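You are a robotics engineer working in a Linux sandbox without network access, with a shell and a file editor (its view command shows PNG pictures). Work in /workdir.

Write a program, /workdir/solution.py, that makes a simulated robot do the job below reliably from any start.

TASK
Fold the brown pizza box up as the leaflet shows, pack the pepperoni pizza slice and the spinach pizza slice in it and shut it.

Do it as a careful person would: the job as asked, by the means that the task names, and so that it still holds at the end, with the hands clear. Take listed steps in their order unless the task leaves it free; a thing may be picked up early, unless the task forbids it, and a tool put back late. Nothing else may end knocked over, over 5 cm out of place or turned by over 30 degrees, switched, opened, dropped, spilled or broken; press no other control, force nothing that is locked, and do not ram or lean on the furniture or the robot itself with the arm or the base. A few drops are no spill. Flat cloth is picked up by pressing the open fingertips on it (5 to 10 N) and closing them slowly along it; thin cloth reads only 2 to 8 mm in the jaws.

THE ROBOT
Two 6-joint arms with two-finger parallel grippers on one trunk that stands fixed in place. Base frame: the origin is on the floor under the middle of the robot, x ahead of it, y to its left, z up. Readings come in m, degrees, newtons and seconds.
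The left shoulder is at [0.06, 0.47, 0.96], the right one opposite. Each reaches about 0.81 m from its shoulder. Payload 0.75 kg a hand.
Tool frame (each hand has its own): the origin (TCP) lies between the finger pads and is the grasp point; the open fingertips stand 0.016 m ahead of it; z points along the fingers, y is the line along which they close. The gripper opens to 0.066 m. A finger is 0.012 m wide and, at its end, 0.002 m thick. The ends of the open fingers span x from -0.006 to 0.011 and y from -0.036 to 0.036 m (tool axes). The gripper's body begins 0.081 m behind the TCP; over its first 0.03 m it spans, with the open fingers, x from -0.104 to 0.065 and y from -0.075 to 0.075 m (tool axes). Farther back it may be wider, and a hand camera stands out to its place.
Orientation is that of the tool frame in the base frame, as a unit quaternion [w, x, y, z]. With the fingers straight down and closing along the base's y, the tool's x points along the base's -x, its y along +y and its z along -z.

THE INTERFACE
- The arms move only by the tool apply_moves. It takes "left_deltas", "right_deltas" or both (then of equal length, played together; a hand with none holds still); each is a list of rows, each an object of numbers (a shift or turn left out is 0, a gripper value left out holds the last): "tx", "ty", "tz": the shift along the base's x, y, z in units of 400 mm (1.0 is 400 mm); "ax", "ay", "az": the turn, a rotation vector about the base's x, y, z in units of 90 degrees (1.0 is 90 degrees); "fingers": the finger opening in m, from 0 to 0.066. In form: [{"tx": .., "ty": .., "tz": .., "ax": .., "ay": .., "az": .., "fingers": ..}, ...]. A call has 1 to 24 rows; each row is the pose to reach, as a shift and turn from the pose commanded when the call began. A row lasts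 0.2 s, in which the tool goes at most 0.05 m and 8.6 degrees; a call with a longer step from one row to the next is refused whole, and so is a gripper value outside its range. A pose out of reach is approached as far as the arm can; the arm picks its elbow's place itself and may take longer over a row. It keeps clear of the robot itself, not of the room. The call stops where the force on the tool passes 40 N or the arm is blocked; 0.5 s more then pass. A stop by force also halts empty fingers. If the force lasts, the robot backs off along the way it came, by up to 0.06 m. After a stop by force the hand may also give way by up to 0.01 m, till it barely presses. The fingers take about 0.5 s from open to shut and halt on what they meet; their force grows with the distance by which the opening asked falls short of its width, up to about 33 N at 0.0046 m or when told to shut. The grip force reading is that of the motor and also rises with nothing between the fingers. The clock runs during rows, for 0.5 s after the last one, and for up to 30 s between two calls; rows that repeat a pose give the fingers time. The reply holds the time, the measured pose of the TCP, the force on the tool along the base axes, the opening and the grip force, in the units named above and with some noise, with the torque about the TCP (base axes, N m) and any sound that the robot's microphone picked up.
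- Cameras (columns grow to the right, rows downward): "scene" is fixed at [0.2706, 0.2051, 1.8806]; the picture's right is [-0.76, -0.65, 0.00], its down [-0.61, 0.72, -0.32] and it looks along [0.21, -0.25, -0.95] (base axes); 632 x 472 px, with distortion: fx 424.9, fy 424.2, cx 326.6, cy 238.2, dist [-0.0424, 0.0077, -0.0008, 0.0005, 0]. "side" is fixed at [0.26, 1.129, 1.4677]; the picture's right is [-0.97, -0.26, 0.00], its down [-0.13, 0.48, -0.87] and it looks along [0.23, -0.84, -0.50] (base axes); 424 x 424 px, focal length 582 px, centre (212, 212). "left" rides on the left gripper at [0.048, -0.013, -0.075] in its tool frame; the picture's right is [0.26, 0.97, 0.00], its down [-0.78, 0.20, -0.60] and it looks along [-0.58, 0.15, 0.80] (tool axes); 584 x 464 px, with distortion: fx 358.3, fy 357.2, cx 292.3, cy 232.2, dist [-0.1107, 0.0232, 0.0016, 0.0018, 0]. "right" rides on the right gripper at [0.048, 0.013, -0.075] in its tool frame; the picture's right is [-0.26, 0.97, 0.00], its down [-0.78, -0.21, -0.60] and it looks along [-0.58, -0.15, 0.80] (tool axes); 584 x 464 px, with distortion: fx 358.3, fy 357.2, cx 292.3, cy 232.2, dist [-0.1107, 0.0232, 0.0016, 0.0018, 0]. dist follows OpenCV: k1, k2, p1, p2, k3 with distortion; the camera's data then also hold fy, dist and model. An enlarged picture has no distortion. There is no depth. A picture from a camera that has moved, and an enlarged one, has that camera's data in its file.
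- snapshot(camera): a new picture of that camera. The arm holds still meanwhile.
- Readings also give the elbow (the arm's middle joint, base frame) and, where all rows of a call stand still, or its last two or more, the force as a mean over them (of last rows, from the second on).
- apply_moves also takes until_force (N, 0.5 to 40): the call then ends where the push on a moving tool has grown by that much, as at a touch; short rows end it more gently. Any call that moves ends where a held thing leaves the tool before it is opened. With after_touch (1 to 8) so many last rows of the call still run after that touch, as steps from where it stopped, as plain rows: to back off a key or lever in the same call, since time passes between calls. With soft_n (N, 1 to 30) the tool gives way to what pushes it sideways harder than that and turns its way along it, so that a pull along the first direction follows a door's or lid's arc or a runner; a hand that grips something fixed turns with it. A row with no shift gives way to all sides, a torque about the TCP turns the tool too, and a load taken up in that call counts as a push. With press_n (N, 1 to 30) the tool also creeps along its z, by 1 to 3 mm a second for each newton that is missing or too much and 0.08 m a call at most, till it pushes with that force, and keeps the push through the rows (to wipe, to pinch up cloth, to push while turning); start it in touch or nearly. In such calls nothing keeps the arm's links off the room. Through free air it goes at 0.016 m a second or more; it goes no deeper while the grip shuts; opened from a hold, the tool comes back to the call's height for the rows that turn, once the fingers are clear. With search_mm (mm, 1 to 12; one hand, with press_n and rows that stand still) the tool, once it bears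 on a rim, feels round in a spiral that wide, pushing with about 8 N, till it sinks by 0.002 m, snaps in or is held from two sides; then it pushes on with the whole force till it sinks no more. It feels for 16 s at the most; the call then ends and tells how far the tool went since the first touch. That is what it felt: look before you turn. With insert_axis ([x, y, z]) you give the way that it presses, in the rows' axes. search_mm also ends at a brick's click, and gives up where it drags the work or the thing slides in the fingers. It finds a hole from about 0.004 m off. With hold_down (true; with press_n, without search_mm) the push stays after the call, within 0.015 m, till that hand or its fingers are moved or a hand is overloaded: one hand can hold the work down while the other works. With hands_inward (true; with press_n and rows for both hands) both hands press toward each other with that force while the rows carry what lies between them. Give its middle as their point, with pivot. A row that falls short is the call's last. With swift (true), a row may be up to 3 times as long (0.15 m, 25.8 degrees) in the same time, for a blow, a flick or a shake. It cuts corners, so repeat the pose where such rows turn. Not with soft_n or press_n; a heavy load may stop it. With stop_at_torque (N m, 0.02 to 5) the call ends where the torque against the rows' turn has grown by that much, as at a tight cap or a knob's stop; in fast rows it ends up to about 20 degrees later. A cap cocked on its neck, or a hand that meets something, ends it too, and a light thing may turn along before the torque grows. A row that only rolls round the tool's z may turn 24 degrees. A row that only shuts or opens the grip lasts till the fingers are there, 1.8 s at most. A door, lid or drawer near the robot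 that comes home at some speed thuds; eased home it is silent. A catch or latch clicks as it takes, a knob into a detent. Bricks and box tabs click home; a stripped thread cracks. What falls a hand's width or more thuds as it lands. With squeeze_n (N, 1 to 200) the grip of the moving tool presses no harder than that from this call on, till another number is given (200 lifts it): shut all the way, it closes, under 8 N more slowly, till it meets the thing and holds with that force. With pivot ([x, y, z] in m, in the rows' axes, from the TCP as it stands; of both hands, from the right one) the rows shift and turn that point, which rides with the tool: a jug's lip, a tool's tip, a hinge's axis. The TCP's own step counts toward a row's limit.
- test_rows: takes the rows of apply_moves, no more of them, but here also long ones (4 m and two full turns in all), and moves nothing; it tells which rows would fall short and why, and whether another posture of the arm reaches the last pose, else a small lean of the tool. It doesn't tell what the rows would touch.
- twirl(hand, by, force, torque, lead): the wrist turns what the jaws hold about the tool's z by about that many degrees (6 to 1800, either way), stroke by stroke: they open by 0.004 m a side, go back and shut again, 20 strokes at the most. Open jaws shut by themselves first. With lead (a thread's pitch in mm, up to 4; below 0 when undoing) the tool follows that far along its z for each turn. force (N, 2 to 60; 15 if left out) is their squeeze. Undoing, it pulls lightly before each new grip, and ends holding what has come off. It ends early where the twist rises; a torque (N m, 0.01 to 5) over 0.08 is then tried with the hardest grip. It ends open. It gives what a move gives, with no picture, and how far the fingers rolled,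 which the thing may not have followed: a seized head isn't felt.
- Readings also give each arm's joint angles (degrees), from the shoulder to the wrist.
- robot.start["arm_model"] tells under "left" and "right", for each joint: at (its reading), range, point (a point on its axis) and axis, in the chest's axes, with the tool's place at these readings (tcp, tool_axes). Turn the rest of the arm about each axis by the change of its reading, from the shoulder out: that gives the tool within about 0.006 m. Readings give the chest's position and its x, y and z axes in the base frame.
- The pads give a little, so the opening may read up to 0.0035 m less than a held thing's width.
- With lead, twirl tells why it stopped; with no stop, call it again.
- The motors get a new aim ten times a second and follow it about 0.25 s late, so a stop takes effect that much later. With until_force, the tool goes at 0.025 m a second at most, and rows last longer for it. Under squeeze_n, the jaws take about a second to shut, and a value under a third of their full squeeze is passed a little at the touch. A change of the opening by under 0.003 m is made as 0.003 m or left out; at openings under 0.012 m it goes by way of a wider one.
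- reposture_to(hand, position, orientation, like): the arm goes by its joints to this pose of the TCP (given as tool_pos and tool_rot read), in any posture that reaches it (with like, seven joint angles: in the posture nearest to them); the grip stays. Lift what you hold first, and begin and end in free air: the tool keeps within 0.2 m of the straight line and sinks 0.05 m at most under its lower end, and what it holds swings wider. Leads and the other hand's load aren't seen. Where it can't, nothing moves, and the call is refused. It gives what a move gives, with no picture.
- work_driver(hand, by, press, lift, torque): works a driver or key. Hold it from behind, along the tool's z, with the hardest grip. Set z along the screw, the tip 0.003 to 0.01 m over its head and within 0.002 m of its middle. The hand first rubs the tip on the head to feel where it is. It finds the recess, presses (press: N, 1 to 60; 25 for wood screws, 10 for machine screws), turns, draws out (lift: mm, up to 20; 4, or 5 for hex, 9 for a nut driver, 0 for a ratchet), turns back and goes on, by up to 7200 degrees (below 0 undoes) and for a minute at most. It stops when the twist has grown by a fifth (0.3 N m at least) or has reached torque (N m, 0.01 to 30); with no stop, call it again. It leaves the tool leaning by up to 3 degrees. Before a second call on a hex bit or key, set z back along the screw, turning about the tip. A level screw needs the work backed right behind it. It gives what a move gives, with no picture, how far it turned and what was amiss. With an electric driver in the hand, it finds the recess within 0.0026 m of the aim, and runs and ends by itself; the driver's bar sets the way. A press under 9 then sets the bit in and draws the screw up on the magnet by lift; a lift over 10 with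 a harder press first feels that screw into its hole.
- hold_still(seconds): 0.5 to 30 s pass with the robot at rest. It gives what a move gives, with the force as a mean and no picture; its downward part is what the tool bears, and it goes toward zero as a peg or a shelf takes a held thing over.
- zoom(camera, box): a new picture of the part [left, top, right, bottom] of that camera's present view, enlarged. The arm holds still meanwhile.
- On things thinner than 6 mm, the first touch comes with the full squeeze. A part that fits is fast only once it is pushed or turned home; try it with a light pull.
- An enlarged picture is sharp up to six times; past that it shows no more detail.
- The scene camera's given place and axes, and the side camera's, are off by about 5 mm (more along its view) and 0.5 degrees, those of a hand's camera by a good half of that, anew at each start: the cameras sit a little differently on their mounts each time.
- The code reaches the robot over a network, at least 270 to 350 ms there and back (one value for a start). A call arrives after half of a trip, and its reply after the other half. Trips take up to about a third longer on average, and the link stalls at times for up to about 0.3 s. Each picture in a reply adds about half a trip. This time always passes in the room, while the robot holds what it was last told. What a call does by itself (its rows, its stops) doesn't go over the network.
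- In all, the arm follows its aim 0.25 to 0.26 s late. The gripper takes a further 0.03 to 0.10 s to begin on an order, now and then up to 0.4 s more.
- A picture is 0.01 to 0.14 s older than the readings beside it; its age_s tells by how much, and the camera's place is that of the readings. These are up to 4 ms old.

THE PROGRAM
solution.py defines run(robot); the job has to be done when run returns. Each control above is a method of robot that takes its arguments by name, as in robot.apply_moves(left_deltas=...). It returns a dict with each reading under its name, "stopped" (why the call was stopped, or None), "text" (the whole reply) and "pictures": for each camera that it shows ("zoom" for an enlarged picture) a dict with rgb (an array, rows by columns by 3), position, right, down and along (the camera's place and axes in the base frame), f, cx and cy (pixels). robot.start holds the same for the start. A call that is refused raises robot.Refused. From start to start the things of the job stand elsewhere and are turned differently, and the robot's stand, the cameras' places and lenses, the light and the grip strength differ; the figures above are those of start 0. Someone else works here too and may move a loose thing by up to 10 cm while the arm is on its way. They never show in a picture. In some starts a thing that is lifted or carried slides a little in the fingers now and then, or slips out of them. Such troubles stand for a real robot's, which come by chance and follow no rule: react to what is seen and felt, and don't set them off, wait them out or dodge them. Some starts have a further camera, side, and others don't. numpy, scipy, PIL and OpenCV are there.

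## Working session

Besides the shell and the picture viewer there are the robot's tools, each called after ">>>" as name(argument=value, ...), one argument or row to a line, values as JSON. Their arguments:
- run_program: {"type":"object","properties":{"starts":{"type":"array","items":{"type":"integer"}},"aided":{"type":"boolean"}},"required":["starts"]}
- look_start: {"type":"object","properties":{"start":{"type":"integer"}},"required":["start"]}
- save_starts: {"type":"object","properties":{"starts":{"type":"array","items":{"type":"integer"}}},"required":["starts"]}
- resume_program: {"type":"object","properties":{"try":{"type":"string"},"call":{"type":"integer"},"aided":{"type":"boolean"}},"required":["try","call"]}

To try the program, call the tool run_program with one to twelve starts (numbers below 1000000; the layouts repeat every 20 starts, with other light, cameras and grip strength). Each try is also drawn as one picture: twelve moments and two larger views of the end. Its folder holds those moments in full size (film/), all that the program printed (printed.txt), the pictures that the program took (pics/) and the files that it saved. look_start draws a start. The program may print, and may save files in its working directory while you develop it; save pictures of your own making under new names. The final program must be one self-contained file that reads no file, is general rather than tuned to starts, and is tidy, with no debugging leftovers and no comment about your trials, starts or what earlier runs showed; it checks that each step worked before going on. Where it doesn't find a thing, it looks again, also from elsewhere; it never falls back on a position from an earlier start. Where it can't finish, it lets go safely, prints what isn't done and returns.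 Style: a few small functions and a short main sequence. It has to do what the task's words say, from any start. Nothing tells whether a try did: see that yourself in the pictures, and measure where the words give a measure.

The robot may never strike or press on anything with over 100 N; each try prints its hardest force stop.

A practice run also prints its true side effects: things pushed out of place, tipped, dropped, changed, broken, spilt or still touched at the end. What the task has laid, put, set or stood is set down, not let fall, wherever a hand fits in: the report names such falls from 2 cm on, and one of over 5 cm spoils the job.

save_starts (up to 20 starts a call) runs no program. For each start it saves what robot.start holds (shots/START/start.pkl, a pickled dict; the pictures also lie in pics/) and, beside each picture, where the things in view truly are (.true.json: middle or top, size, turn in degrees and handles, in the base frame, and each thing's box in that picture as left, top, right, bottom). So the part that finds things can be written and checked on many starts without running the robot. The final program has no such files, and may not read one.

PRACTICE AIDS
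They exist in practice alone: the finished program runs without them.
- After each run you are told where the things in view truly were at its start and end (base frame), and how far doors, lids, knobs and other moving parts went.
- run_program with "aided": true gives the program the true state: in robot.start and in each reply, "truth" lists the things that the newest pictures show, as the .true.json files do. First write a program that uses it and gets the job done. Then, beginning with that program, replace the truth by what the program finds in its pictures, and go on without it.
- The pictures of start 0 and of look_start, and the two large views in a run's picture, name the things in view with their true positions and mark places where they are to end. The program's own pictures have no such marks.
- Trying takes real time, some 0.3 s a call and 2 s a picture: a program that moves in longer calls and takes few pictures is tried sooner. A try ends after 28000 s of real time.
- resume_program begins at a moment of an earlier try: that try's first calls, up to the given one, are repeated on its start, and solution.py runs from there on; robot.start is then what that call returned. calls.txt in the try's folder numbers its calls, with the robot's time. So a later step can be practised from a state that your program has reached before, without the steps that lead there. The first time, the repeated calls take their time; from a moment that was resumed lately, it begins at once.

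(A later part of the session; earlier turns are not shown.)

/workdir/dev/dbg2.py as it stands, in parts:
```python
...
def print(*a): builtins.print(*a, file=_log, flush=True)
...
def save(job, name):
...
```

>>> run_program(
  starts=[77,78,79,80,81,82,83,84,85,86],
)

```text
start 77: the program ran to its end; ended at 1202 s after 547 calls; force stops 0; side effects: none; picture: runs/098_start77/film.png
truly, at the start (base frame, m): brown pizza box middle [0.48, 0.178, 0.741], turned 169.0 degrees; pepperoni pizza slice middle [0.544, -0.265, 0.763], turned -81.0 degrees; brown pizza box inside top [0.48, 0.176, 0.743], turned 169.0 degrees; spinach pizza slice middle [0.679, -0.252, 0.763], turned -88.0 degrees; brown pizza box right side middle [0.367, 0.201, 0.741], turned to 0.0 degrees (shut 90.0, open 0.0); brown pizza box right back ear middle [0.343, 0.083, 0.741], turned to 0.0 degrees (shut 90.0, open 0.0); brown pizza box back wall middle [0.456, 0.059, 0.741], turned to -0.0 degrees (shut 90.0, open 0.0); brown pizza box right front ear middle [0.392, 0.321, 0.741], turned to -0.0 degrees (shut 90.0, open 0.0); brown pizza box right lid wing middle [0.329, -0.036, 0.741], turned to 0.0 degrees (shut 90.0, open 0.0); brown pizza box front wall middle [0.504, 0.296, 0.741], turned to -0.0 degrees (shut 90.0, open 0.0); brown pizza box lid middle [0.434, -0.054, 0.741], turned to 0.0 degrees (shut 90.0, open 0.0); brown pizza box wall top middle [0.51, 0.323, 0.741], turned to -0.0 degrees (shut 90.0, open 0.0); brown pizza box left side middle [0.594, 0.155, 0.741], turned to 0.0 degrees (shut 90.0, open 0.0); brown pizza box left back ear middle [0.57, 0.037, 0.741], turned to 0.0 degrees (shut 90.0, open 0.0); brown pizza box inner wall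 middle [0.515, 0.349, 0.741], turned to 0.0 degrees (shut 90.0, open 0.0); brown pizza box left lid wing middle [0.537, -0.078, 0.741], turned to 0.0 degrees (shut 90.0, open 0.0)
truly, at the end (base frame, m): brown pizza box middle [0.428, 0.032, 0.741], turned 20.0 degrees; pepperoni pizza slice middle [0.423, 0.077, 0.754], turned -69.0 degrees; brown pizza box inside top [0.428, 0.034, 0.743], turned 20.0 degrees; spinach pizza slice middle [0.449, 0.011, 0.754], turned -69.0 degrees
truly, parts that move: brown pizza box right side turns from 90 (shut) to 0 (open) degrees: 0 at the start, 0 to 141.6 on the way, 89.1 at the end; brown pizza box right back ear turns from 90 (shut) to 0 (open) degrees: 0 at the start, -11.9 to 157 on the way, 89.9 at the end; brown pizza box back wall turns from 90 (shut) to 0 (open) degrees: -0 at the start, -0.6 to 90.5 on the way, 90.4 at the end; brown pizza box right front ear turns from 90 (shut) to 0 (open) degrees: -0 at the start, -11.6 to 159.1 on the way, 89.6 at the end; brown pizza box right lid wing turns from 90 (shut) to 0 (open) degrees: 0 at the start, 0 to 112.9 on the way, 87.6 at the end; brown pizza box front wall turns from 90 (shut) to 0 (open) degrees: -0 at the start, -1.8 to 91.4 on the way, 89.4 at the end; brown pizza box lid turns from 90 (shut) to 0 (open) degrees: 0 at the start, -1.1 to 89.7 on the way, 89.7 at the end; brown pizza box wall top turns from 90 (shut) to 0 (open) degrees: -0 at the start, -0.1 to 97.6 on the way, 87.5 at the end
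The box is folded, packed and shut.

start 78: the program ran to its end; ended at 1201 s after 541 calls; force stops 0; side effects: none; picture: runs/098_start78/film.png
truly, at the start (base frame, m): brown pizza box middle [0.499, 0.248, 0.741], turned 178.0 degrees; pepperoni pizza slice middle [0.527, -0.322, 0.763], turned -74.0 degrees; brown pizza box inside top [0.499, 0.247, 0.743], turned 178.0 degrees; spinach pizza slice middle [0.659, -0.292, 0.763], turned -81.0 degrees; brown pizza box right side middle [0.383, 0.252, 0.741], turned to 0.0 degrees (shut 90.0, open 0.0); brown pizza box right back ear middle [0.38, 0.132, 0.741], turned to 0.0 degrees (shut 90.0, open 0.0); brown pizza box right front ear middle [0.387, 0.374, 0.741], turned to -0.0 degrees (shut 90.0, open 0.0); brown pizza box back wall middle [0.495, 0.128, 0.741], turned to -0.0 degrees (shut 90.0, open 0.0); brown pizza box front wall middle [0.502, 0.369, 0.741], turned to -0.0 degrees (shut 90.0, open 0.0); brown pizza box right lid wing middle [0.386, 0.012, 0.741], turned to 0.0 degrees (shut 90.0, open 0.0); brown pizza box lid flap middle [0.489, -0.099, 0.741], turned to 0.0 degrees (shut 90.0, open 0.0); brown pizza box wall top middle [0.503, 0.397, 0.741], turned to -0.0 degrees (shut 90.0, open 0.0); brown pizza box inner wall middle [0.504, 0.424, 0.741], turned to 0.0 degrees (shut 90.0, open 0.0); brown pizza box lid middle [0.492, 0.012, 0.741], turned to 0.0 degrees (shut 90.0, open 0.0); brown pizza box left side middle [0.614, 0.245, 0.741], turned to 0.0 degrees (shut 90.0, open 0.0); brown pizza box left back ear middle [0.611, 0.125, 0.741], turned to 0.0 degrees (shut 90.0, open 0.0)
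truly, at the end (base frame, m): brown pizza box middle [0.43, 0.031, 0.741], turned 21.0 degrees; pepperoni pizza slice middle [0.425, 0.077, 0.754], turned -68.0 degrees; brown pizza box inside top [0.43, 0.033, 0.743], turned 21.0 degrees; spinach pizza slice middle [0.451, 0.011, 0.754], turned -68.0 degrees
truly, parts that move: brown pizza box right side turns from 90 (shut) to 0 (open) degrees: 0 at the start, 0 to 141.5 on the way, 89.1 at the end; brown pizza box right back ear turns from 90 (shut) to 0 (open) degrees: 0 at the start, -14.5 to 158.8 on the way, 90 at the end; brown pizza box right front ear turns from 90 (shut) to 0 (open) degrees: -0 at the start, -14.5 to 158.8 on the way, 89.6 at the end; brown pizza box back wall turns from 90 (shut) to 0 (open) degrees: -0 at the start, -0.9 to 90.5 on the way, 90.5 at the end; brown pizza box front wall turns from 90 (shut) to 0 (open) degrees: -0 at the start, -1.6 to 91.2 on the way, 89.4 at the end; brown pizza box right lid wing turns from 90 (shut) to 0 (open) degrees: 0 at the start, 0 to 112.9 on the way, 87.6 at the end; brown pizza box lid flap turns from 90 (shut) to 0 (open) degrees: 0 at the start, -10.8 to 117.3 on the way, 90.9 at the end; brown pizza box wall top turns from 90 (shut) to 0 (open) degrees: -0 at the start, -0.1 to 97.5 on the way, 87.3 at the end
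The box is folded, packed and shut.

start 79: the program ran to its end; ended at 1157 s after 523 calls; force stops 0; side effects: none; picture: runs/098_start79/film.png
truly, at the start (base frame, m): brown pizza box middle [0.475, 0.14, 0.741], turned 178.0 degrees; pepperoni pizza slice middle [0.524, -0.323, 0.763], turned -61.0 degrees; brown pizza box inside top [0.475, 0.138, 0.743], turned 178.0 degrees; spinach pizza slice middle [0.645, -0.263, 0.763], turned -68.0 degrees; brown pizza box right side middle [0.359, 0.143, 0.741], turned to 0.0 degrees (shut 90.0, open 0.0); brown pizza box right back ear middle [0.356, 0.023, 0.741], turned to 0.0 degrees (shut 90.0, open 0.0); brown pizza box lid flap middle [0.464, -0.207, 0.741], turned to 0.0 degrees (shut 90.0, open 0.0); brown pizza box right front ear middle [0.363, 0.266, 0.741], turned to -0.0 degrees (shut 90.0, open 0.0); brown pizza box back wall middle [0.471, 0.019, 0.741], turned to -0.0 degrees (shut 90.0, open 0.0); brown pizza box right lid wing middle [0.362, -0.096, 0.741], turned to 0.0 degrees (shut 90.0, open 0.0); brown pizza box lid middle [0.468, -0.096, 0.741], turned to 0.0 degrees (shut 90.0, open 0.0); brown pizza box front wall middle [0.479, 0.261, 0.741], turned to -0.0 degrees (shut 90.0, open 0.0); serving board middle [0.584, -0.293, 0.746], turned -64.0 degrees; brown pizza box wall top middle [0.479, 0.288, 0.741], turned to -0.0 degrees (shut 90.0, open 0.0); brown pizza box inner wall middle [0.48, 0.315, 0.741], turned to 0.0 degrees (shut 90.0, open 0.0); brown pizza box left side middle [0.59, 0.136, 0.741], turned to 0.0 degrees (shut 90.0, open 0.0)
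truly, at the end (base frame, m): brown pizza box middle [0.426, 0.03, 0.741], turned 21.0 degrees; pepperoni pizza slice middle [0.421, 0.075, 0.754], turned -69.0 degrees; brown pizza box inside top [0.426, 0.031, 0.743], turned 21.0 degrees; spinach pizza slice middle [0.452, 0.011, 0.754], turned -68.0 degrees
truly, parts that move: brown pizza box right side turns from 90 (shut) to 0 (open) degrees: 0 at the start, 0 to 141.7 on the way, 89.1 at the end; brown pizza box right back ear turns from 90 (shut) to 0 (open) degrees: 0 at the start, -14.9 to 158 on the way, 90 at the end; brown pizza box lid flap turns from 90 (shut) to 0 (open) degrees: 0 at the start, -9.1 to 119 on the way, 90.5 at the end; brown pizza box right front ear turns from 90 (shut) to 0 (open) degrees: -0 at the start, -15 to 158.6 on the way, 89.6 at the end; brown pizza box back wall turns from 90 (shut) to 0 (open) degrees: -0 at the start, -0.9 to 90.5 on the way, 90.5 at the end; brown pizza box right lid wing turns from 90 (shut) to 0 (open) degrees: 0 at the start, 0 to 113 on the way, 87.7 at the end; brown pizza box lid turns from 90 (shut) to 0 (open) degrees: 0 at the start, -1.2 to 89.8 on the way, 89.8 at the end; brown pizza box front wall turns from 90 (shut) to 0 (open) degrees: -0 at the start, -1.3 to 91.3 on the way, 89.4 at the end
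The box is folded, packed and shut.

start 80: the program ran to its end; ended at 1190 s after 543 calls; force stops 0; side effects: none; picture: runs/098_start80/film.png
truly, at the start (base frame, m): brown pizza box middle [0.493, 0.231, 0.741], turned 177.0 degrees; pepperoni pizza slice middle [0.587, -0.312, 0.763], turned -53.0 degrees; brown pizza box inside top [0.493, 0.229, 0.743], turned 177.0 degrees; spinach pizza slice middle [0.699, -0.235, 0.763], turned -60.0 degrees; brown pizza box right side middle [0.378, 0.238, 0.741], turned to 0.0 degrees (shut 90.0, open 0.0); brown pizza box right back ear middle [0.371, 0.118, 0.741], turned to 0.0 degrees (shut 90.0, open 0.0); brown pizza box right front ear middle [0.385, 0.36, 0.741], turned to -0.0 degrees (shut 90.0, open 0.0); brown pizza box back wall middle [0.486, 0.11, 0.741], turned to -0.0 degrees (shut 90.0, open 0.0); brown pizza box front wall middle [0.5, 0.351, 0.741], turned to -0.0 degrees (shut 90.0, open 0.0); brown pizza box wall top middle [0.502, 0.379, 0.741], turned to -0.0 degrees (shut 90.0, open 0.0); brown pizza box inner wall middle [0.503, 0.405, 0.741], turned to 0.0 degrees (shut 90.0, open 0.0); brown pizza box left side middle [0.608, 0.224, 0.741], turned to 0.0 degrees (shut 90.0, open 0.0); brown pizza box left back ear middle [0.601, 0.104, 0.741], turned to 0.0 degrees (shut 90.0, open 0.0); brown pizza box right lid wing middle [0.373, -0.002, 0.741], turned to 0.0 degrees (shut 90.0, open 0.0); brown pizza box left front ear middle [0.616, 0.346, 0.741], turned to -0.0 degrees (shut 90.0, open 0.0); brown pizza box lid middle [0.479, -0.005, 0.741], turned to 0.0 degrees (shut 90.0, open 0.0)
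truly, at the end (base frame, m): brown pizza box middle [0.433, 0.031, 0.741], turned 22.0 degrees; pepperoni pizza slice middle [0.428, 0.079, 0.754], turned -69.0 degrees; brown pizza box inside top [0.433, 0.033, 0.743], turned 22.0 degrees; spinach pizza slice middle [0.461, 0.017, 0.754], turned -68.0 degrees
truly, parts that move: brown pizza box right side turns from 90 (shut) to 0 (open) degrees: 0 at the start, 0 to 142.4 on the way, 89.1 at the end; brown pizza box right back ear turns from 90 (shut) to 0 (open) degrees: 0 at the start, -17 to 159.5 on the way, 90 at the end; brown pizza box right front ear turns from 90 (shut) to 0 (open) degrees: -0 at the start, -17.1 to 158.3 on the way, 89.6 at the end; brown pizza box back wall turns from 90 (shut) to 0 (open) degrees: -0 at the start, -1 to 90.5 on the way, 90.5 at the end; brown pizza box front wall turns from 90 (shut) to 0 (open) degrees: -0 at the start, -1 to 90.5 on the way, 89.4 at the end; brown pizza box wall top turns from 90 (shut) to 0 (open) degrees: -0 at the start, -0.1 to 98.2 on the way, 87.2 at the end; brown pizza box inner wall turns from 90 (shut) to 0 (open) degrees: 0 at the start, 0 to 108.6 on the way, 92 at the end; brown pizza box left side turns from 90 (shut) to 0 (open) degrees: 0 at the start, 0 to 141 on the way, 89.1 at the end
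The box is folded, packed and shut.

start 81: the program ran to its end; ended at 1216 s after 575 calls; force stops 0; side effects: none; picture: runs/098_start81/film.png
truly, at the start (base frame, m): brown pizza box middle [0.552, 0.247, 0.741], turned 168.0 degrees; pepperoni pizza slice middle [0.433, -0.236, 0.763], turned -91.0 degrees; brown pizza box inside top [0.552, 0.246, 0.743], turned 168.0 degrees; spinach pizza slice middle [0.568, -0.247, 0.763], turned -98.0 degrees; brown pizza box right back ear middle [0.414, 0.154, 0.741], turned to 0.0 degrees (shut 90.0, open 0.0); brown pizza box right side middle [0.439, 0.271, 0.741], turned to 0.0 degrees (shut 90.0, open 0.0); brown pizza box right lid wing middle [0.399, 0.035, 0.741], turned to 0.0 degrees (shut 90.0, open 0.0); brown pizza box back wall middle [0.527, 0.129, 0.741], turned to -0.0 degrees (shut 90.0, open 0.0); brown pizza box right front ear middle [0.464, 0.391, 0.741], turned to -0.0 degrees (shut 90.0, open 0.0); brown pizza box lid middle [0.504, 0.016, 0.741], turned to 0.0 degrees (shut 90.0, open 0.0); brown pizza box front wall middle [0.577, 0.366, 0.741], turned to -0.0 degrees (shut 90.0, open 0.0); brown pizza box left back ear middle [0.64, 0.106, 0.741], turned to 0.0 degrees (shut 90.0, open 0.0); brown pizza box wall top middle [0.583, 0.392, 0.741], turned to -0.0 degrees (shut 90.0, open 0.0); brown pizza box left side middle [0.665, 0.224, 0.741], turned to 0.0 degrees (shut 90.0, open 0.0); brown pizza box lid flap middle [0.481, -0.092, 0.741], turned to 0.0 degrees (shut 90.0, open 0.0); brown pizza box inner wall middle [0.588, 0.419, 0.741], turned to 0.0 degrees (shut 90.0, open 0.0)
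truly, at the end (base frame, m): brown pizza box middle [0.424, 0.03, 0.741], turned 21.0 degrees; pepperoni pizza slice middle [0.432, 0.084, 0.754], turned -68.0 degrees; brown pizza box inside top [0.423, 0.032, 0.743], turned 21.0 degrees; spinach pizza slice middle [0.435, 0.005, 0.754], turned -68.0 degrees
truly, parts that move: brown pizza box right back ear turns from 90 (shut) to 0 (open) degrees: 0 at the start, -14.2 to 158.7 on the way, 89.8 at the end; brown pizza box right side turns from 90 (shut) to 0 (open) degrees: 0 at the start, 0 to 141.4 on the way, 89.2 at the end; brown pizza box right lid wing turns from 90 (shut) to 0 (open) degrees: 0 at the start, 0 to 113.4 on the way, 87.7 at the end; brown pizza box back wall turns from 90 (shut) to 0 (open) degrees: -0 at the start, -1.1 to 90.5 on the way, 90.4 at the end; brown pizza box right front ear turns from 90 (shut) to 0 (open) degrees: -0 at the start, -14.2 to 158.7 on the way, 89.6 at the end; brown pizza box lid turns from 90 (shut) to 0 (open) degrees: 0 at the start, -1.2 to 90.4 on the way, 90.4 at the end; brown pizza box front wall turns from 90 (shut) to 0 (open) degrees: -0 at the start, -2.2 to 91.4 on the way, 89.4 at the end; brown pizza box left back ear turns from 90 (shut) to 0 (open) degrees: 0 at the start, -14.5 to 155.5 on the way, 89.8 at the end
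The box is folded, packed and shut.

start 82: the program ran to its end; ended at 1187 s after 531 calls; force stops 0; side effects: none; picture: runs/098_start82/film.png
truly, at the start (base frame, m): brown pizza box middle [0.478, 0.195, 0.741], turned -177.0 degrees; pepperoni pizza slice middle [0.517, -0.273, 0.763], turned -104.0 degrees; brown pizza box inside top [0.478, 0.193, 0.743], turned -177.0 degrees; spinach pizza slice middle [0.647, -0.313, 0.763], turned -111.0 degrees; brown pizza box right back ear middle [0.37, 0.068, 0.741], turned to 0.0 degrees (shut 90.0, open 0.0); brown pizza box right side middle [0.363, 0.188, 0.741], turned to 0.0 degrees (shut 90.0, open 0.0); brown pizza box back wall middle [0.485, 0.074, 0.741], turned to -0.0 degrees (shut 90.0, open 0.0); brown pizza box right lid wing middle [0.387, -0.05, 0.741], turned to 0.0 degrees (shut 90.0, open 0.0); brown pizza box right front ear middle [0.356, 0.311, 0.741], turned to -0.0 degrees (shut 90.0, open 0.0); brown pizza box lid middle [0.492, -0.041, 0.741], turned to 0.0 degrees (shut 90.0, open 0.0); brown pizza box front wall middle [0.471, 0.316, 0.741], turned to -0.0 degrees (shut 90.0, open 0.0); brown pizza box wall top middle [0.47, 0.343, 0.741], turned to -0.0 degrees (shut 90.0, open 0.0); brown pizza box left back ear middle [0.601, 0.082, 0.741], turned to 0.0 degrees (shut 90.0, open 0.0); brown pizza box left side middle [0.594, 0.202, 0.741], turned to 0.0 degrees (shut 90.0, open 0.0); brown pizza box inner wall middle [0.468, 0.37, 0.741], turned to 0.0 degrees (shut 90.0, open 0.0); brown pizza box left lid wing middle [0.598, -0.038, 0.741], turned to 0.0 degrees (shut 90.0, open 0.0)
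truly, at the end (base frame, m): brown pizza box middle [0.436, 0.027, 0.741], turned 21.0 degrees; pepperoni pizza slice middle [0.429, 0.073, 0.754], turned -68.0 degrees; brown pizza box inside top [0.435, 0.029, 0.743], turned 21.0 degrees; spinach pizza slice middle [0.447, 0.003, 0.754], turned -69.0 degrees
truly, parts that move: brown pizza box right back ear turns from 90 (shut) to 0 (open) degrees: 0 at the start, -15.6 to 157.9 on the way, 89.9 at the end; brown pizza box right side turns from 90 (shut) to 0 (open) degrees: 0 at the start, 0 to 141.8 on the way, 89.2 at the end; brown pizza box back wall turns from 90 (shut) to 0 (open) degrees: -0 at the start, -1.5 to 90.5 on the way, 90.4 at the end; brown pizza box right lid wing turns from 90 (shut) to 0 (open) degrees: 0 at the start, 0 to 113.1 on the way, 87.7 at the end; brown pizza box right front ear turns from 90 (shut) to 0 (open) degrees: -0 at the start, -15.7 to 159.9 on the way, 89.6 at the end; brown pizza box lid turns from 90 (shut) to 0 (open) degrees: 0 at the start, -1.2 to 90 on the way, 90 at the end; brown pizza box front wall turns from 90 (shut) to 0 (open) degrees: -0 at the start, -0.4 to 91.3 on the way, 89.4 at the end; brown pizza box wall top turns from 90 (shut) to 0 (open) degrees: -0 at the start, -0.1 to 97.5 on the way, 87.4 at the end
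The box is folded, packed and shut.

start 83: the program ran to its end; ended at 1147 s after 549 calls; force stops 0; side effects: none; picture: runs/098_start83/film.png
truly, at the start (base frame, m): brown pizza box middle [0.549, 0.26, 0.741], turned 167.0 degrees; pepperoni pizza slice middle [0.574, -0.249, 0.763], turned -71.0 degrees; brown pizza box inside top [0.548, 0.259, 0.743], turned 167.0 degrees; spinach pizza slice middle [0.705, -0.212, 0.763], turned -78.0 degrees; brown pizza box right back ear middle [0.409, 0.17, 0.741], turned to 0.0 degrees (shut 90.0, open 0.0); brown pizza box right side middle [0.436, 0.287, 0.741], turned to 0.0 degrees (shut 90.0, open 0.0); brown pizza box right lid wing middle [0.391, 0.052, 0.741], turned to 0.0 degrees (shut 90.0, open 0.0); brown pizza box back wall middle [0.521, 0.143, 0.741], turned to -0.0 degrees (shut 90.0, open 0.0); brown pizza box lid middle [0.494, 0.03, 0.741], turned to 0.0 degrees (shut 90.0, open 0.0); brown pizza box right front ear middle [0.465, 0.406, 0.741], turned to -0.0 degrees (shut 90.0, open 0.0); brown pizza box left back ear middle [0.633, 0.117, 0.741], turned to 0.0 degrees (shut 90.0, open 0.0); brown pizza box front wall middle [0.577, 0.378, 0.741], turned to -0.0 degrees (shut 90.0, open 0.0); brown pizza box lid flap middle [0.469, -0.078, 0.741], turned to 0.0 degrees (shut 90.0, open 0.0); brown pizza box left lid wing middle [0.596, 0.003, 0.741], turned to 0.0 degrees (shut 90.0, open 0.0); brown pizza box left side middle [0.661, 0.234, 0.741], turned to 0.0 degrees (shut 90.0, open 0.0); brown pizza box wall top middle [0.583, 0.405, 0.741], turned to -0.0 degrees (shut 90.0, open 0.0)
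truly, at the end (base frame, m): brown pizza box middle [0.43, 0.026, 0.741], turned 21.0 degrees; pepperoni pizza slice middle [0.422, 0.075, 0.754], turned -68.0 degrees; brown pizza box inside top [0.43, 0.027, 0.743], turned 21.0 degrees; spinach pizza slice middle [0.464, 0.016, 0.754], turned -68.0 degrees
truly, parts that move: brown pizza box right back ear turns from 90 (shut) to 0 (open) degrees: 0 at the start, -10.7 to 158.1 on the way, 90 at the end; brown pizza box right side turns from 90 (shut) to 0 (open) degrees: 0 at the start, 0 to 139.7 on the way, 89.1 at the end; brown pizza box right lid wing turns from 90 (shut) to 0 (open) degrees: 0 at the start, 0 to 112.2 on the way, 87.6 at the end; brown pizza box back wall turns from 90 (shut) to 0 (open) degrees: -0 at the start, -1.5 to 90.5 on the way, 90.5 at the end; brown pizza box lid turns from 90 (shut) to 0 (open) degrees: 0 at the start, -1.2 to 89.4 on the way, 89.4 at the end; brown pizza box right front ear turns from 90 (shut) to 0 (open) degrees: -0 at the start, -10.7 to 158.9 on the way, 89.6 at the end; brown pizza box left back ear turns from 90 (shut) to 0 (open) degrees: 0 at the start, -11 to 155.7 on the way, 90 at the end; brown pizza box front wall turns from 90 (shut) to 0 (open) degrees: -0 at the start, -2 to 91.5 on the way, 89.4 at the end
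The box is folded, packed and shut.

start 84: the program ran to its end; ended at 1202 s after 558 calls; force stops 0; side effects: none; picture: runs/098_start84/film.png
truly, at the start (base frame, m): brown pizza box middle [0.495, 0.246, 0.741], turned 156.0 degrees; pepperoni pizza slice middle [0.515, -0.286, 0.763], turned -72.0 degrees; brown pizza box inside top [0.495, 0.244, 0.743], turned 156.0 degrees; spinach pizza slice middle [0.646, -0.25, 0.763], turned -79.0 degrees; brown pizza box right back ear middle [0.341, 0.182, 0.741], turned to 0.0 degrees (shut 90.0, open 0.0); brown pizza box right lid wing middle [0.302, 0.069, 0.741], turned to 0.0 degrees (shut 90.0, open 0.0); brown pizza box back wall middle [0.447, 0.135, 0.741], turned to -0.0 degrees (shut 90.0, open 0.0); brown pizza box right side middle [0.389, 0.292, 0.741], turned to 0.0 degrees (shut 90.0, open 0.0); brown pizza box lid middle [0.401, 0.029, 0.741], turned to 0.0 degrees (shut 90.0, open 0.0); brown pizza box lid flap middle [0.356, -0.073, 0.741], turned to 0.0 degrees (shut 90.0, open 0.0); brown pizza box left back ear middle [0.553, 0.089, 0.741], turned to 0.0 degrees (shut 90.0, open 0.0); brown pizza box left lid wing middle [0.496, -0.016, 0.741], turned to 0.0 degrees (shut 90.0, open 0.0); brown pizza box right front ear middle [0.438, 0.404, 0.741], turned to -0.0 degrees (shut 90.0, open 0.0); brown pizza box left side middle [0.601, 0.2, 0.741], turned to 0.0 degrees (shut 90.0, open 0.0); brown pizza box front wall middle [0.544, 0.356, 0.741], turned to -0.0 degrees (shut 90.0, open 0.0)
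truly, at the end (base frame, m): brown pizza box middle [0.432, 0.037, 0.741], turned 21.0 degrees; pepperoni pizza slice middle [0.426, 0.083, 0.754], turned -68.0 degrees; brown pizza box inside top [0.431, 0.039, 0.743], turned 21.0 degrees; spinach pizza slice middle [0.454, 0.015, 0.754], turned -68.0 degrees
truly, parts that move: brown pizza box right back ear turns from 90 (shut) to 0 (open) degrees: 0 at the start, -12.2 to 157.7 on the way, 89.9 at the end; brown pizza box right lid wing turns from 90 (shut) to 0 (open) degrees: 0 at the start, 0 to 112.8 on the way, 87.7 at the end; brown pizza box back wall turns from 90 (shut) to 0 (open) degrees: -0 at the start, -0.6 to 90.5 on the way, 90.5 at the end; brown pizza box right side turns from 90 (shut) to 0 (open) degrees: 0 at the start, 0 to 140.4 on the way, 89.2 at the end; brown pizza box lid turns from 90 (shut) to 0 (open) degrees: 0 at the start, -1.2 to 89.9 on the way, 89.9 at the end; brown pizza box lid flap turns from 90 (shut) to 0 (open) degrees: 0 at the start, -9.8 to 119.1 on the way, 90.3 at the end; brown pizza box left back ear turns from 90 (shut) to 0 (open) degrees: 0 at the start, -12.8 to 154.7 on the way, 89.9 at the end; brown pizza box left lid wing turns from 90 (shut) to 0 (open) degrees: 0 at the start, 0 to 112.8 on the way, 87.7 at the end
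The box is folded, packed and shut.

start 85: the program ran to its end; ended at 1282 s after 579 calls; force stops 0; side effects: none; picture: runs/098_start85/film.png
truly, at the start (base frame, m): brown pizza box middle [0.49, 0.255, 0.741], turned 158.0 degrees; pepperoni pizza slice middle [0.535, -0.265, 0.763], turned -101.0 degrees; brown pizza box inside top [0.49, 0.253, 0.743], turned 158.0 degrees; spinach pizza slice middle [0.667, -0.298, 0.763], turned -108.0 degrees; brown pizza box right back ear middle [0.338, 0.186, 0.741], turned to 0.0 degrees (shut 90.0, open 0.0); brown pizza box back wall middle [0.445, 0.143, 0.741], turned to -0.0 degrees (shut 90.0, open 0.0); brown pizza box right side middle [0.383, 0.298, 0.741], turned to 0.0 degrees (shut 90.0, open 0.0); brown pizza box right lid wing middle [0.303, 0.072, 0.741], turned to 0.0 degrees (shut 90.0, open 0.0); brown pizza box lid middle [0.402, 0.035, 0.741], turned to 0.0 degrees (shut 90.0, open 0.0); brown pizza box left back ear middle [0.553, 0.1, 0.741], turned to 0.0 degrees (shut 90.0, open 0.0); brown pizza box right front ear middle [0.428, 0.411, 0.741], turned to -0.0 degrees (shut 90.0, open 0.0); brown pizza box left side middle [0.598, 0.212, 0.741], turned to 0.0 degrees (shut 90.0, open 0.0); brown pizza box front wall middle [0.535, 0.367, 0.741], turned to -0.0 degrees (shut 90.0, open 0.0); brown pizza box left lid wing middle [0.499, -0.007, 0.741], turned to 0.0 degrees (shut 90.0, open 0.0); brown pizza box wall top middle [0.545, 0.392, 0.741], turned to -0.0 degrees (shut 90.0, open 0.0); brown pizza box lid flap middle [0.361, -0.068, 0.741], turned to 0.0 degrees (shut 90.0, open 0.0)
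truly, at the end (base frame, m): brown pizza box middle [0.428, 0.028, 0.741], turned 21.0 degrees; pepperoni pizza slice middle [0.421, 0.076, 0.754], turned -67.0 degrees; brown pizza box inside top [0.427, 0.03, 0.743], turned 21.0 degrees; spinach pizza slice middle [0.449, 0.009, 0.754], turned -67.0 degrees
truly, parts that move: brown pizza box right back ear turns from 90 (shut) to 0 (open) degrees: 0 at the start, -12.5 to 157.7 on the way, 90 at the end; brown pizza box back wall turns from 90 (shut) to 0 (open) degrees: -0 at the start, -0.8 to 90.5 on the way, 90.5 at the end; brown pizza box right side turns from 90 (shut) to 0 (open) degrees: 0 at the start, 0 to 142 on the way, 89.1 at the end; brown pizza box right lid wing turns from 90 (shut) to 0 (open) degrees: 0 at the start, 0 to 113 on the way, 87.6 at the end; brown pizza box lid turns from 90 (shut) to 0 (open) degrees: 0 at the start, -1.1 to 89.6 on the way, 89.6 at the end; brown pizza box left back ear turns from 90 (shut) to 0 (open) degrees: 0 at the start, -13.9 to 156.9 on the way, 90 at the end; brown pizza box right front ear turns from 90 (shut) to 0 (open) degrees: -0 at the start, -12.3 to 157.9 on the way, 89.6 at the end; brown pizza box left side turns from 90 (shut) to 0 (open) degrees: 0 at the start, 0 to 141.2 on the way, 89.1 at the end
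The box is folded, packed and shut.

start 86: the program ran to its end; ended at 1214 s after 553 calls; force stops 0; side effects: none; picture: runs/098_start86/film.png
truly, at the start (base frame, m): brown pizza box middle [0.486, 0.247, 0.741], turned 172.0 degrees; pepperoni pizza slice middle [0.488, -0.31, 0.763], turned -68.0 degrees; brown pizza box inside top [0.486, 0.245, 0.743], turned 172.0 degrees; spinach pizza slice middle [0.616, -0.265, 0.763], turned -75.0 degrees; brown pizza box right side middle [0.372, 0.262, 0.741], turned to 0.0 degrees (shut 90.0, open 0.0); brown pizza box right back ear middle [0.356, 0.143, 0.741], turned to 0.0 degrees (shut 90.0, open 0.0); brown pizza box back wall middle [0.47, 0.127, 0.741], turned to -0.0 degrees (shut 90.0, open 0.0); brown pizza box right front ear middle [0.389, 0.384, 0.741], turned to -0.0 degrees (shut 90.0, open 0.0); brown pizza box right lid wing middle [0.349, 0.024, 0.741], turned to 0.0 degrees (shut 90.0, open 0.0); brown pizza box front wall middle [0.503, 0.366, 0.741], turned to -0.0 degrees (shut 90.0, open 0.0); brown pizza box lid middle [0.454, 0.013, 0.741], turned to 0.0 degrees (shut 90.0, open 0.0); brown pizza box wall top middle [0.506, 0.393, 0.741], turned to -0.0 degrees (shut 90.0, open 0.0); brown pizza box left side middle [0.601, 0.231, 0.741], turned to 0.0 degrees (shut 90.0, open 0.0); brown pizza box left back ear middle [0.584, 0.112, 0.741], turned to 0.0 degrees (shut 90.0, open 0.0); brown pizza box inner wall middle [0.51, 0.42, 0.741], turned to 0.0 degrees (shut 90.0, open 0.0); brown pizza box left lid wing middle [0.559, -0.005, 0.741], turned to 0.0 degrees (shut 90.0, open 0.0)
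truly, at the end (base frame, m): brown pizza box middle [0.43, 0.031, 0.741], turned 20.0 degrees; pepperoni pizza slice middle [0.416, 0.074, 0.754], turned -69.0 degrees; brown pizza box inside top [0.429, 0.032, 0.743], turned 20.0 degrees; spinach pizza slice middle [0.451, 0.009, 0.754], turned -68.0 degrees
truly, parts that move: brown pizza box right side turns from 90 (shut) to 0 (open) degrees: 0 at the start, 0 to 142.6 on the way, 89.2 at the end; brown pizza box right back ear turns from 90 (shut) to 0 (open) degrees: 0 at the start, -17.8 to 158.4 on the way, 89.8 at the end; brown pizza box back wall turns from 90 (shut) to 0 (open) degrees: -0 at the start, -1.1 to 90.5 on the way, 90.4 at the end; brown pizza box right front ear turns from 90 (shut) to 0 (open) degrees: -0 at the start, -17.8 to 158.9 on the way, 89.6 at the end; brown pizza box right lid wing turns from 90 (shut) to 0 (open) degrees: 0 at the start, 0 to 113.6 on the way, 87.7 at the end; brown pizza box front wall turns from 90 (shut) to 0 (open) degrees: -0 at the start, -0.7 to 91.2 on the way, 89.4 at the end; brown pizza box lid turns from 90 (shut) to 0 (open) degrees: 0 at the start, -1.2 to 90.1 on the way, 90.1 at the end; brown pizza box wall top turns from 90 (shut) to 0 (open) degrees: -0 at the start, -0.1 to 98 on the way, 88 at the end
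The box is folded, packed and shut.
```

```bash
cd /workdir && ls runs/098_start78 runs/098_start78/film && python3 -c "
from PIL import Image
im=Image.open('runs/098_start78/film.png'); print(im.size)"; cat runs/098_start*/printed.txt
```

```text
runs/098_start78:
calls.txt
film
film.png
pics
printed.txt
solution.py

runs/098_start78/film:
00_0s.png
01_38s.png
02_93s.png
03_133s.png
04_200s.png
05_281s.png
06_434s.png
07_596s.png
08_737s.png
09_866s.png
10_1072s.png
11_1201s.png
(1280, 1000)
The box is folded, packed and shut.
The box is folded, packed and shut.
The box is folded, packed and shut.
The box is folded, packed and shut.
The box is folded, packed and shut.
The box is folded, packed and shut.
The box is folded, packed and shut.
The box is folded, packed and shut.
The box is folded, packed and shut.
The box is folded, packed and shut.
```

View /workdir/runs/098_start85/film.png

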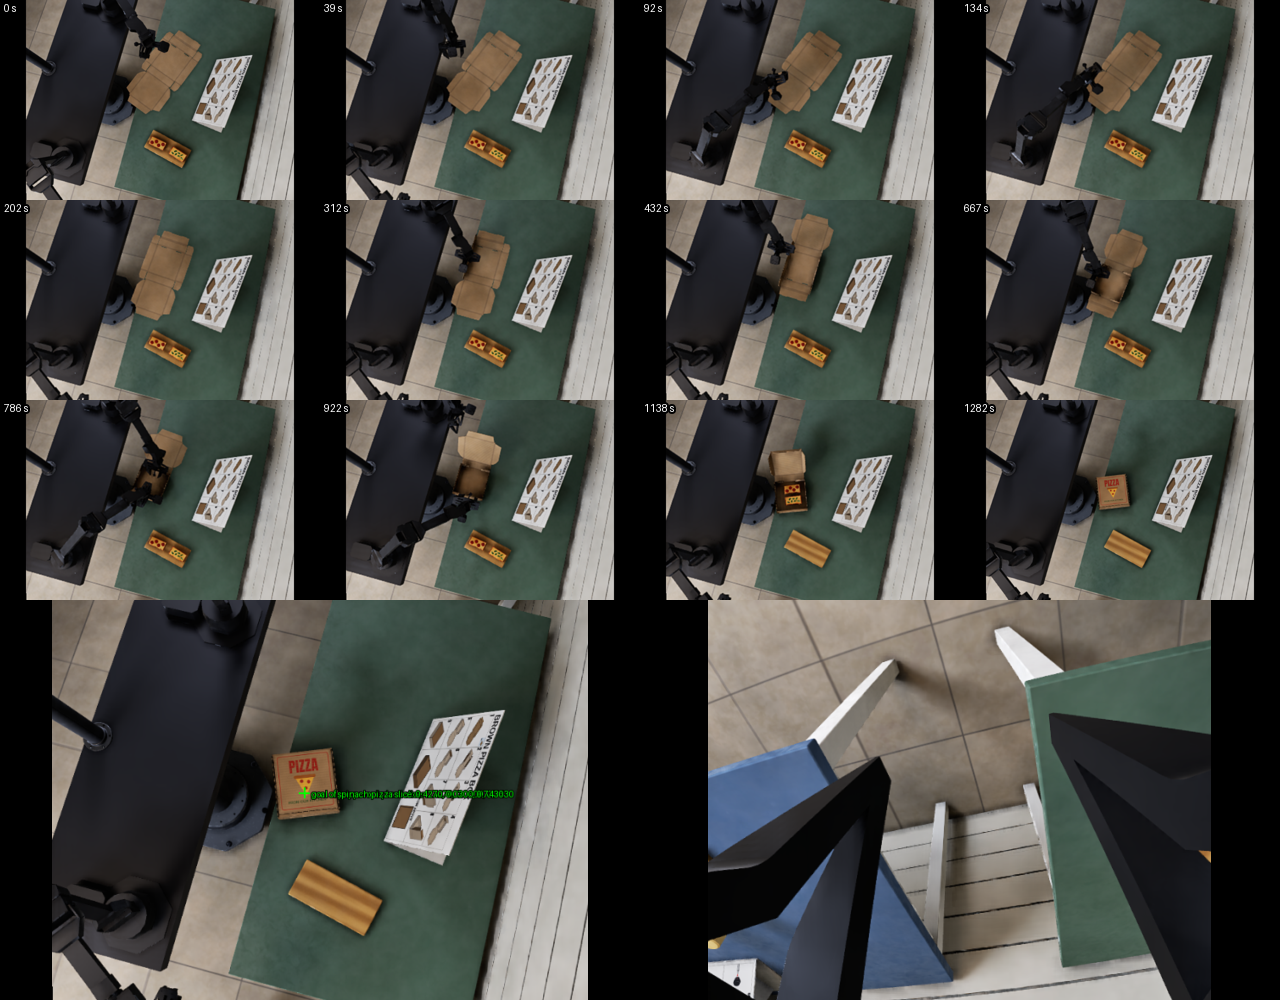

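```bash
cd /workdir && cmp solution.py runs/098_start86/solution.py && echo "same as tested" && python3 -c "
from PIL import Image, ImageDraw
import glob
sheet=Image.new('RGB',(5*320,2*320))
for i,s in enumerate(range(77,87)):
    f=sorted(glob.glob(f'runs/098_start{s}/film/*.png'))[-1]
    im=Image.open(f).convert('RGB'); w,h=im.size
    im=im.crop((int(.27*w),int(.17*h),int(.27*w)+int(.62*h),int(.79*h))).resize((320,320),Image.LANCZOS)
    ImageDraw.Draw(im).text((4,4),str(s),fill=(255,255,0))
    sheet.paste(im,(i%5*320,i//5*320))
sheet.save('dev/ends_098.png')"
```

```text
same as tested
```

View /workdir/dev/ends_098.png

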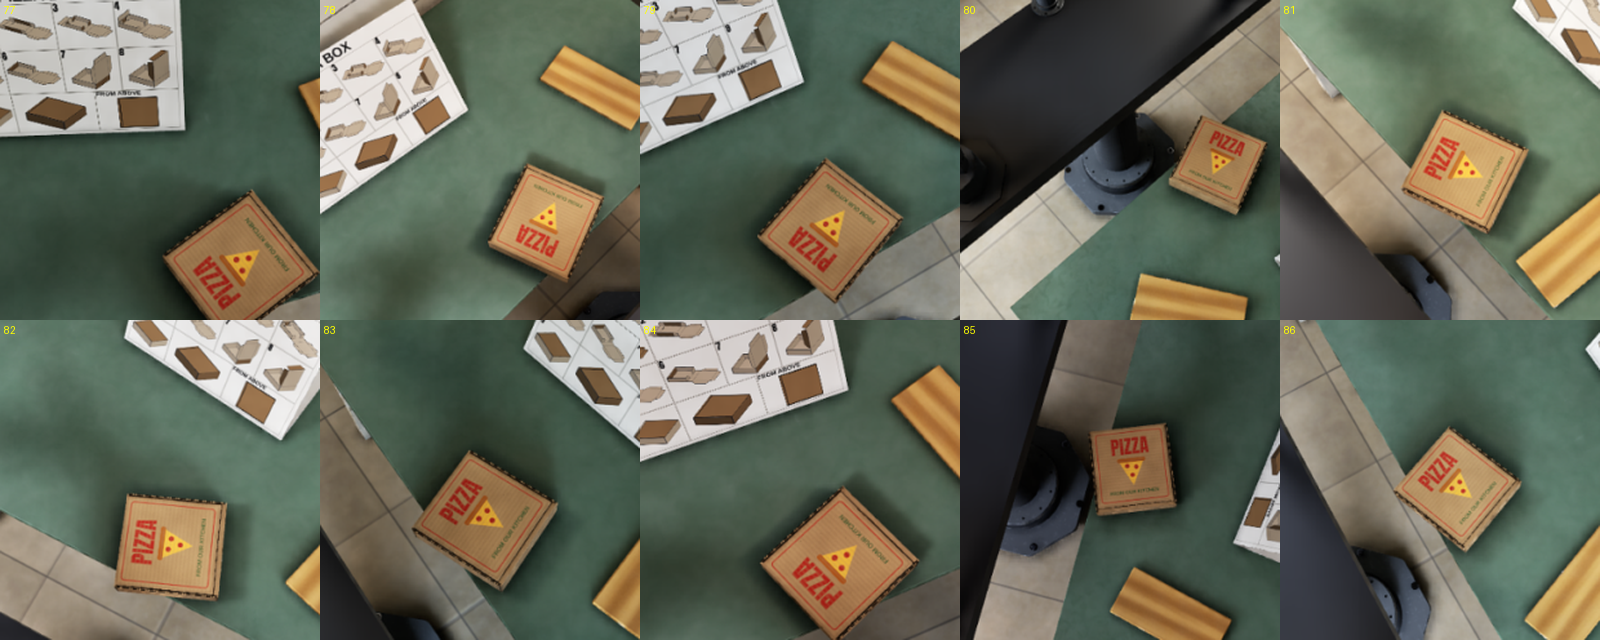

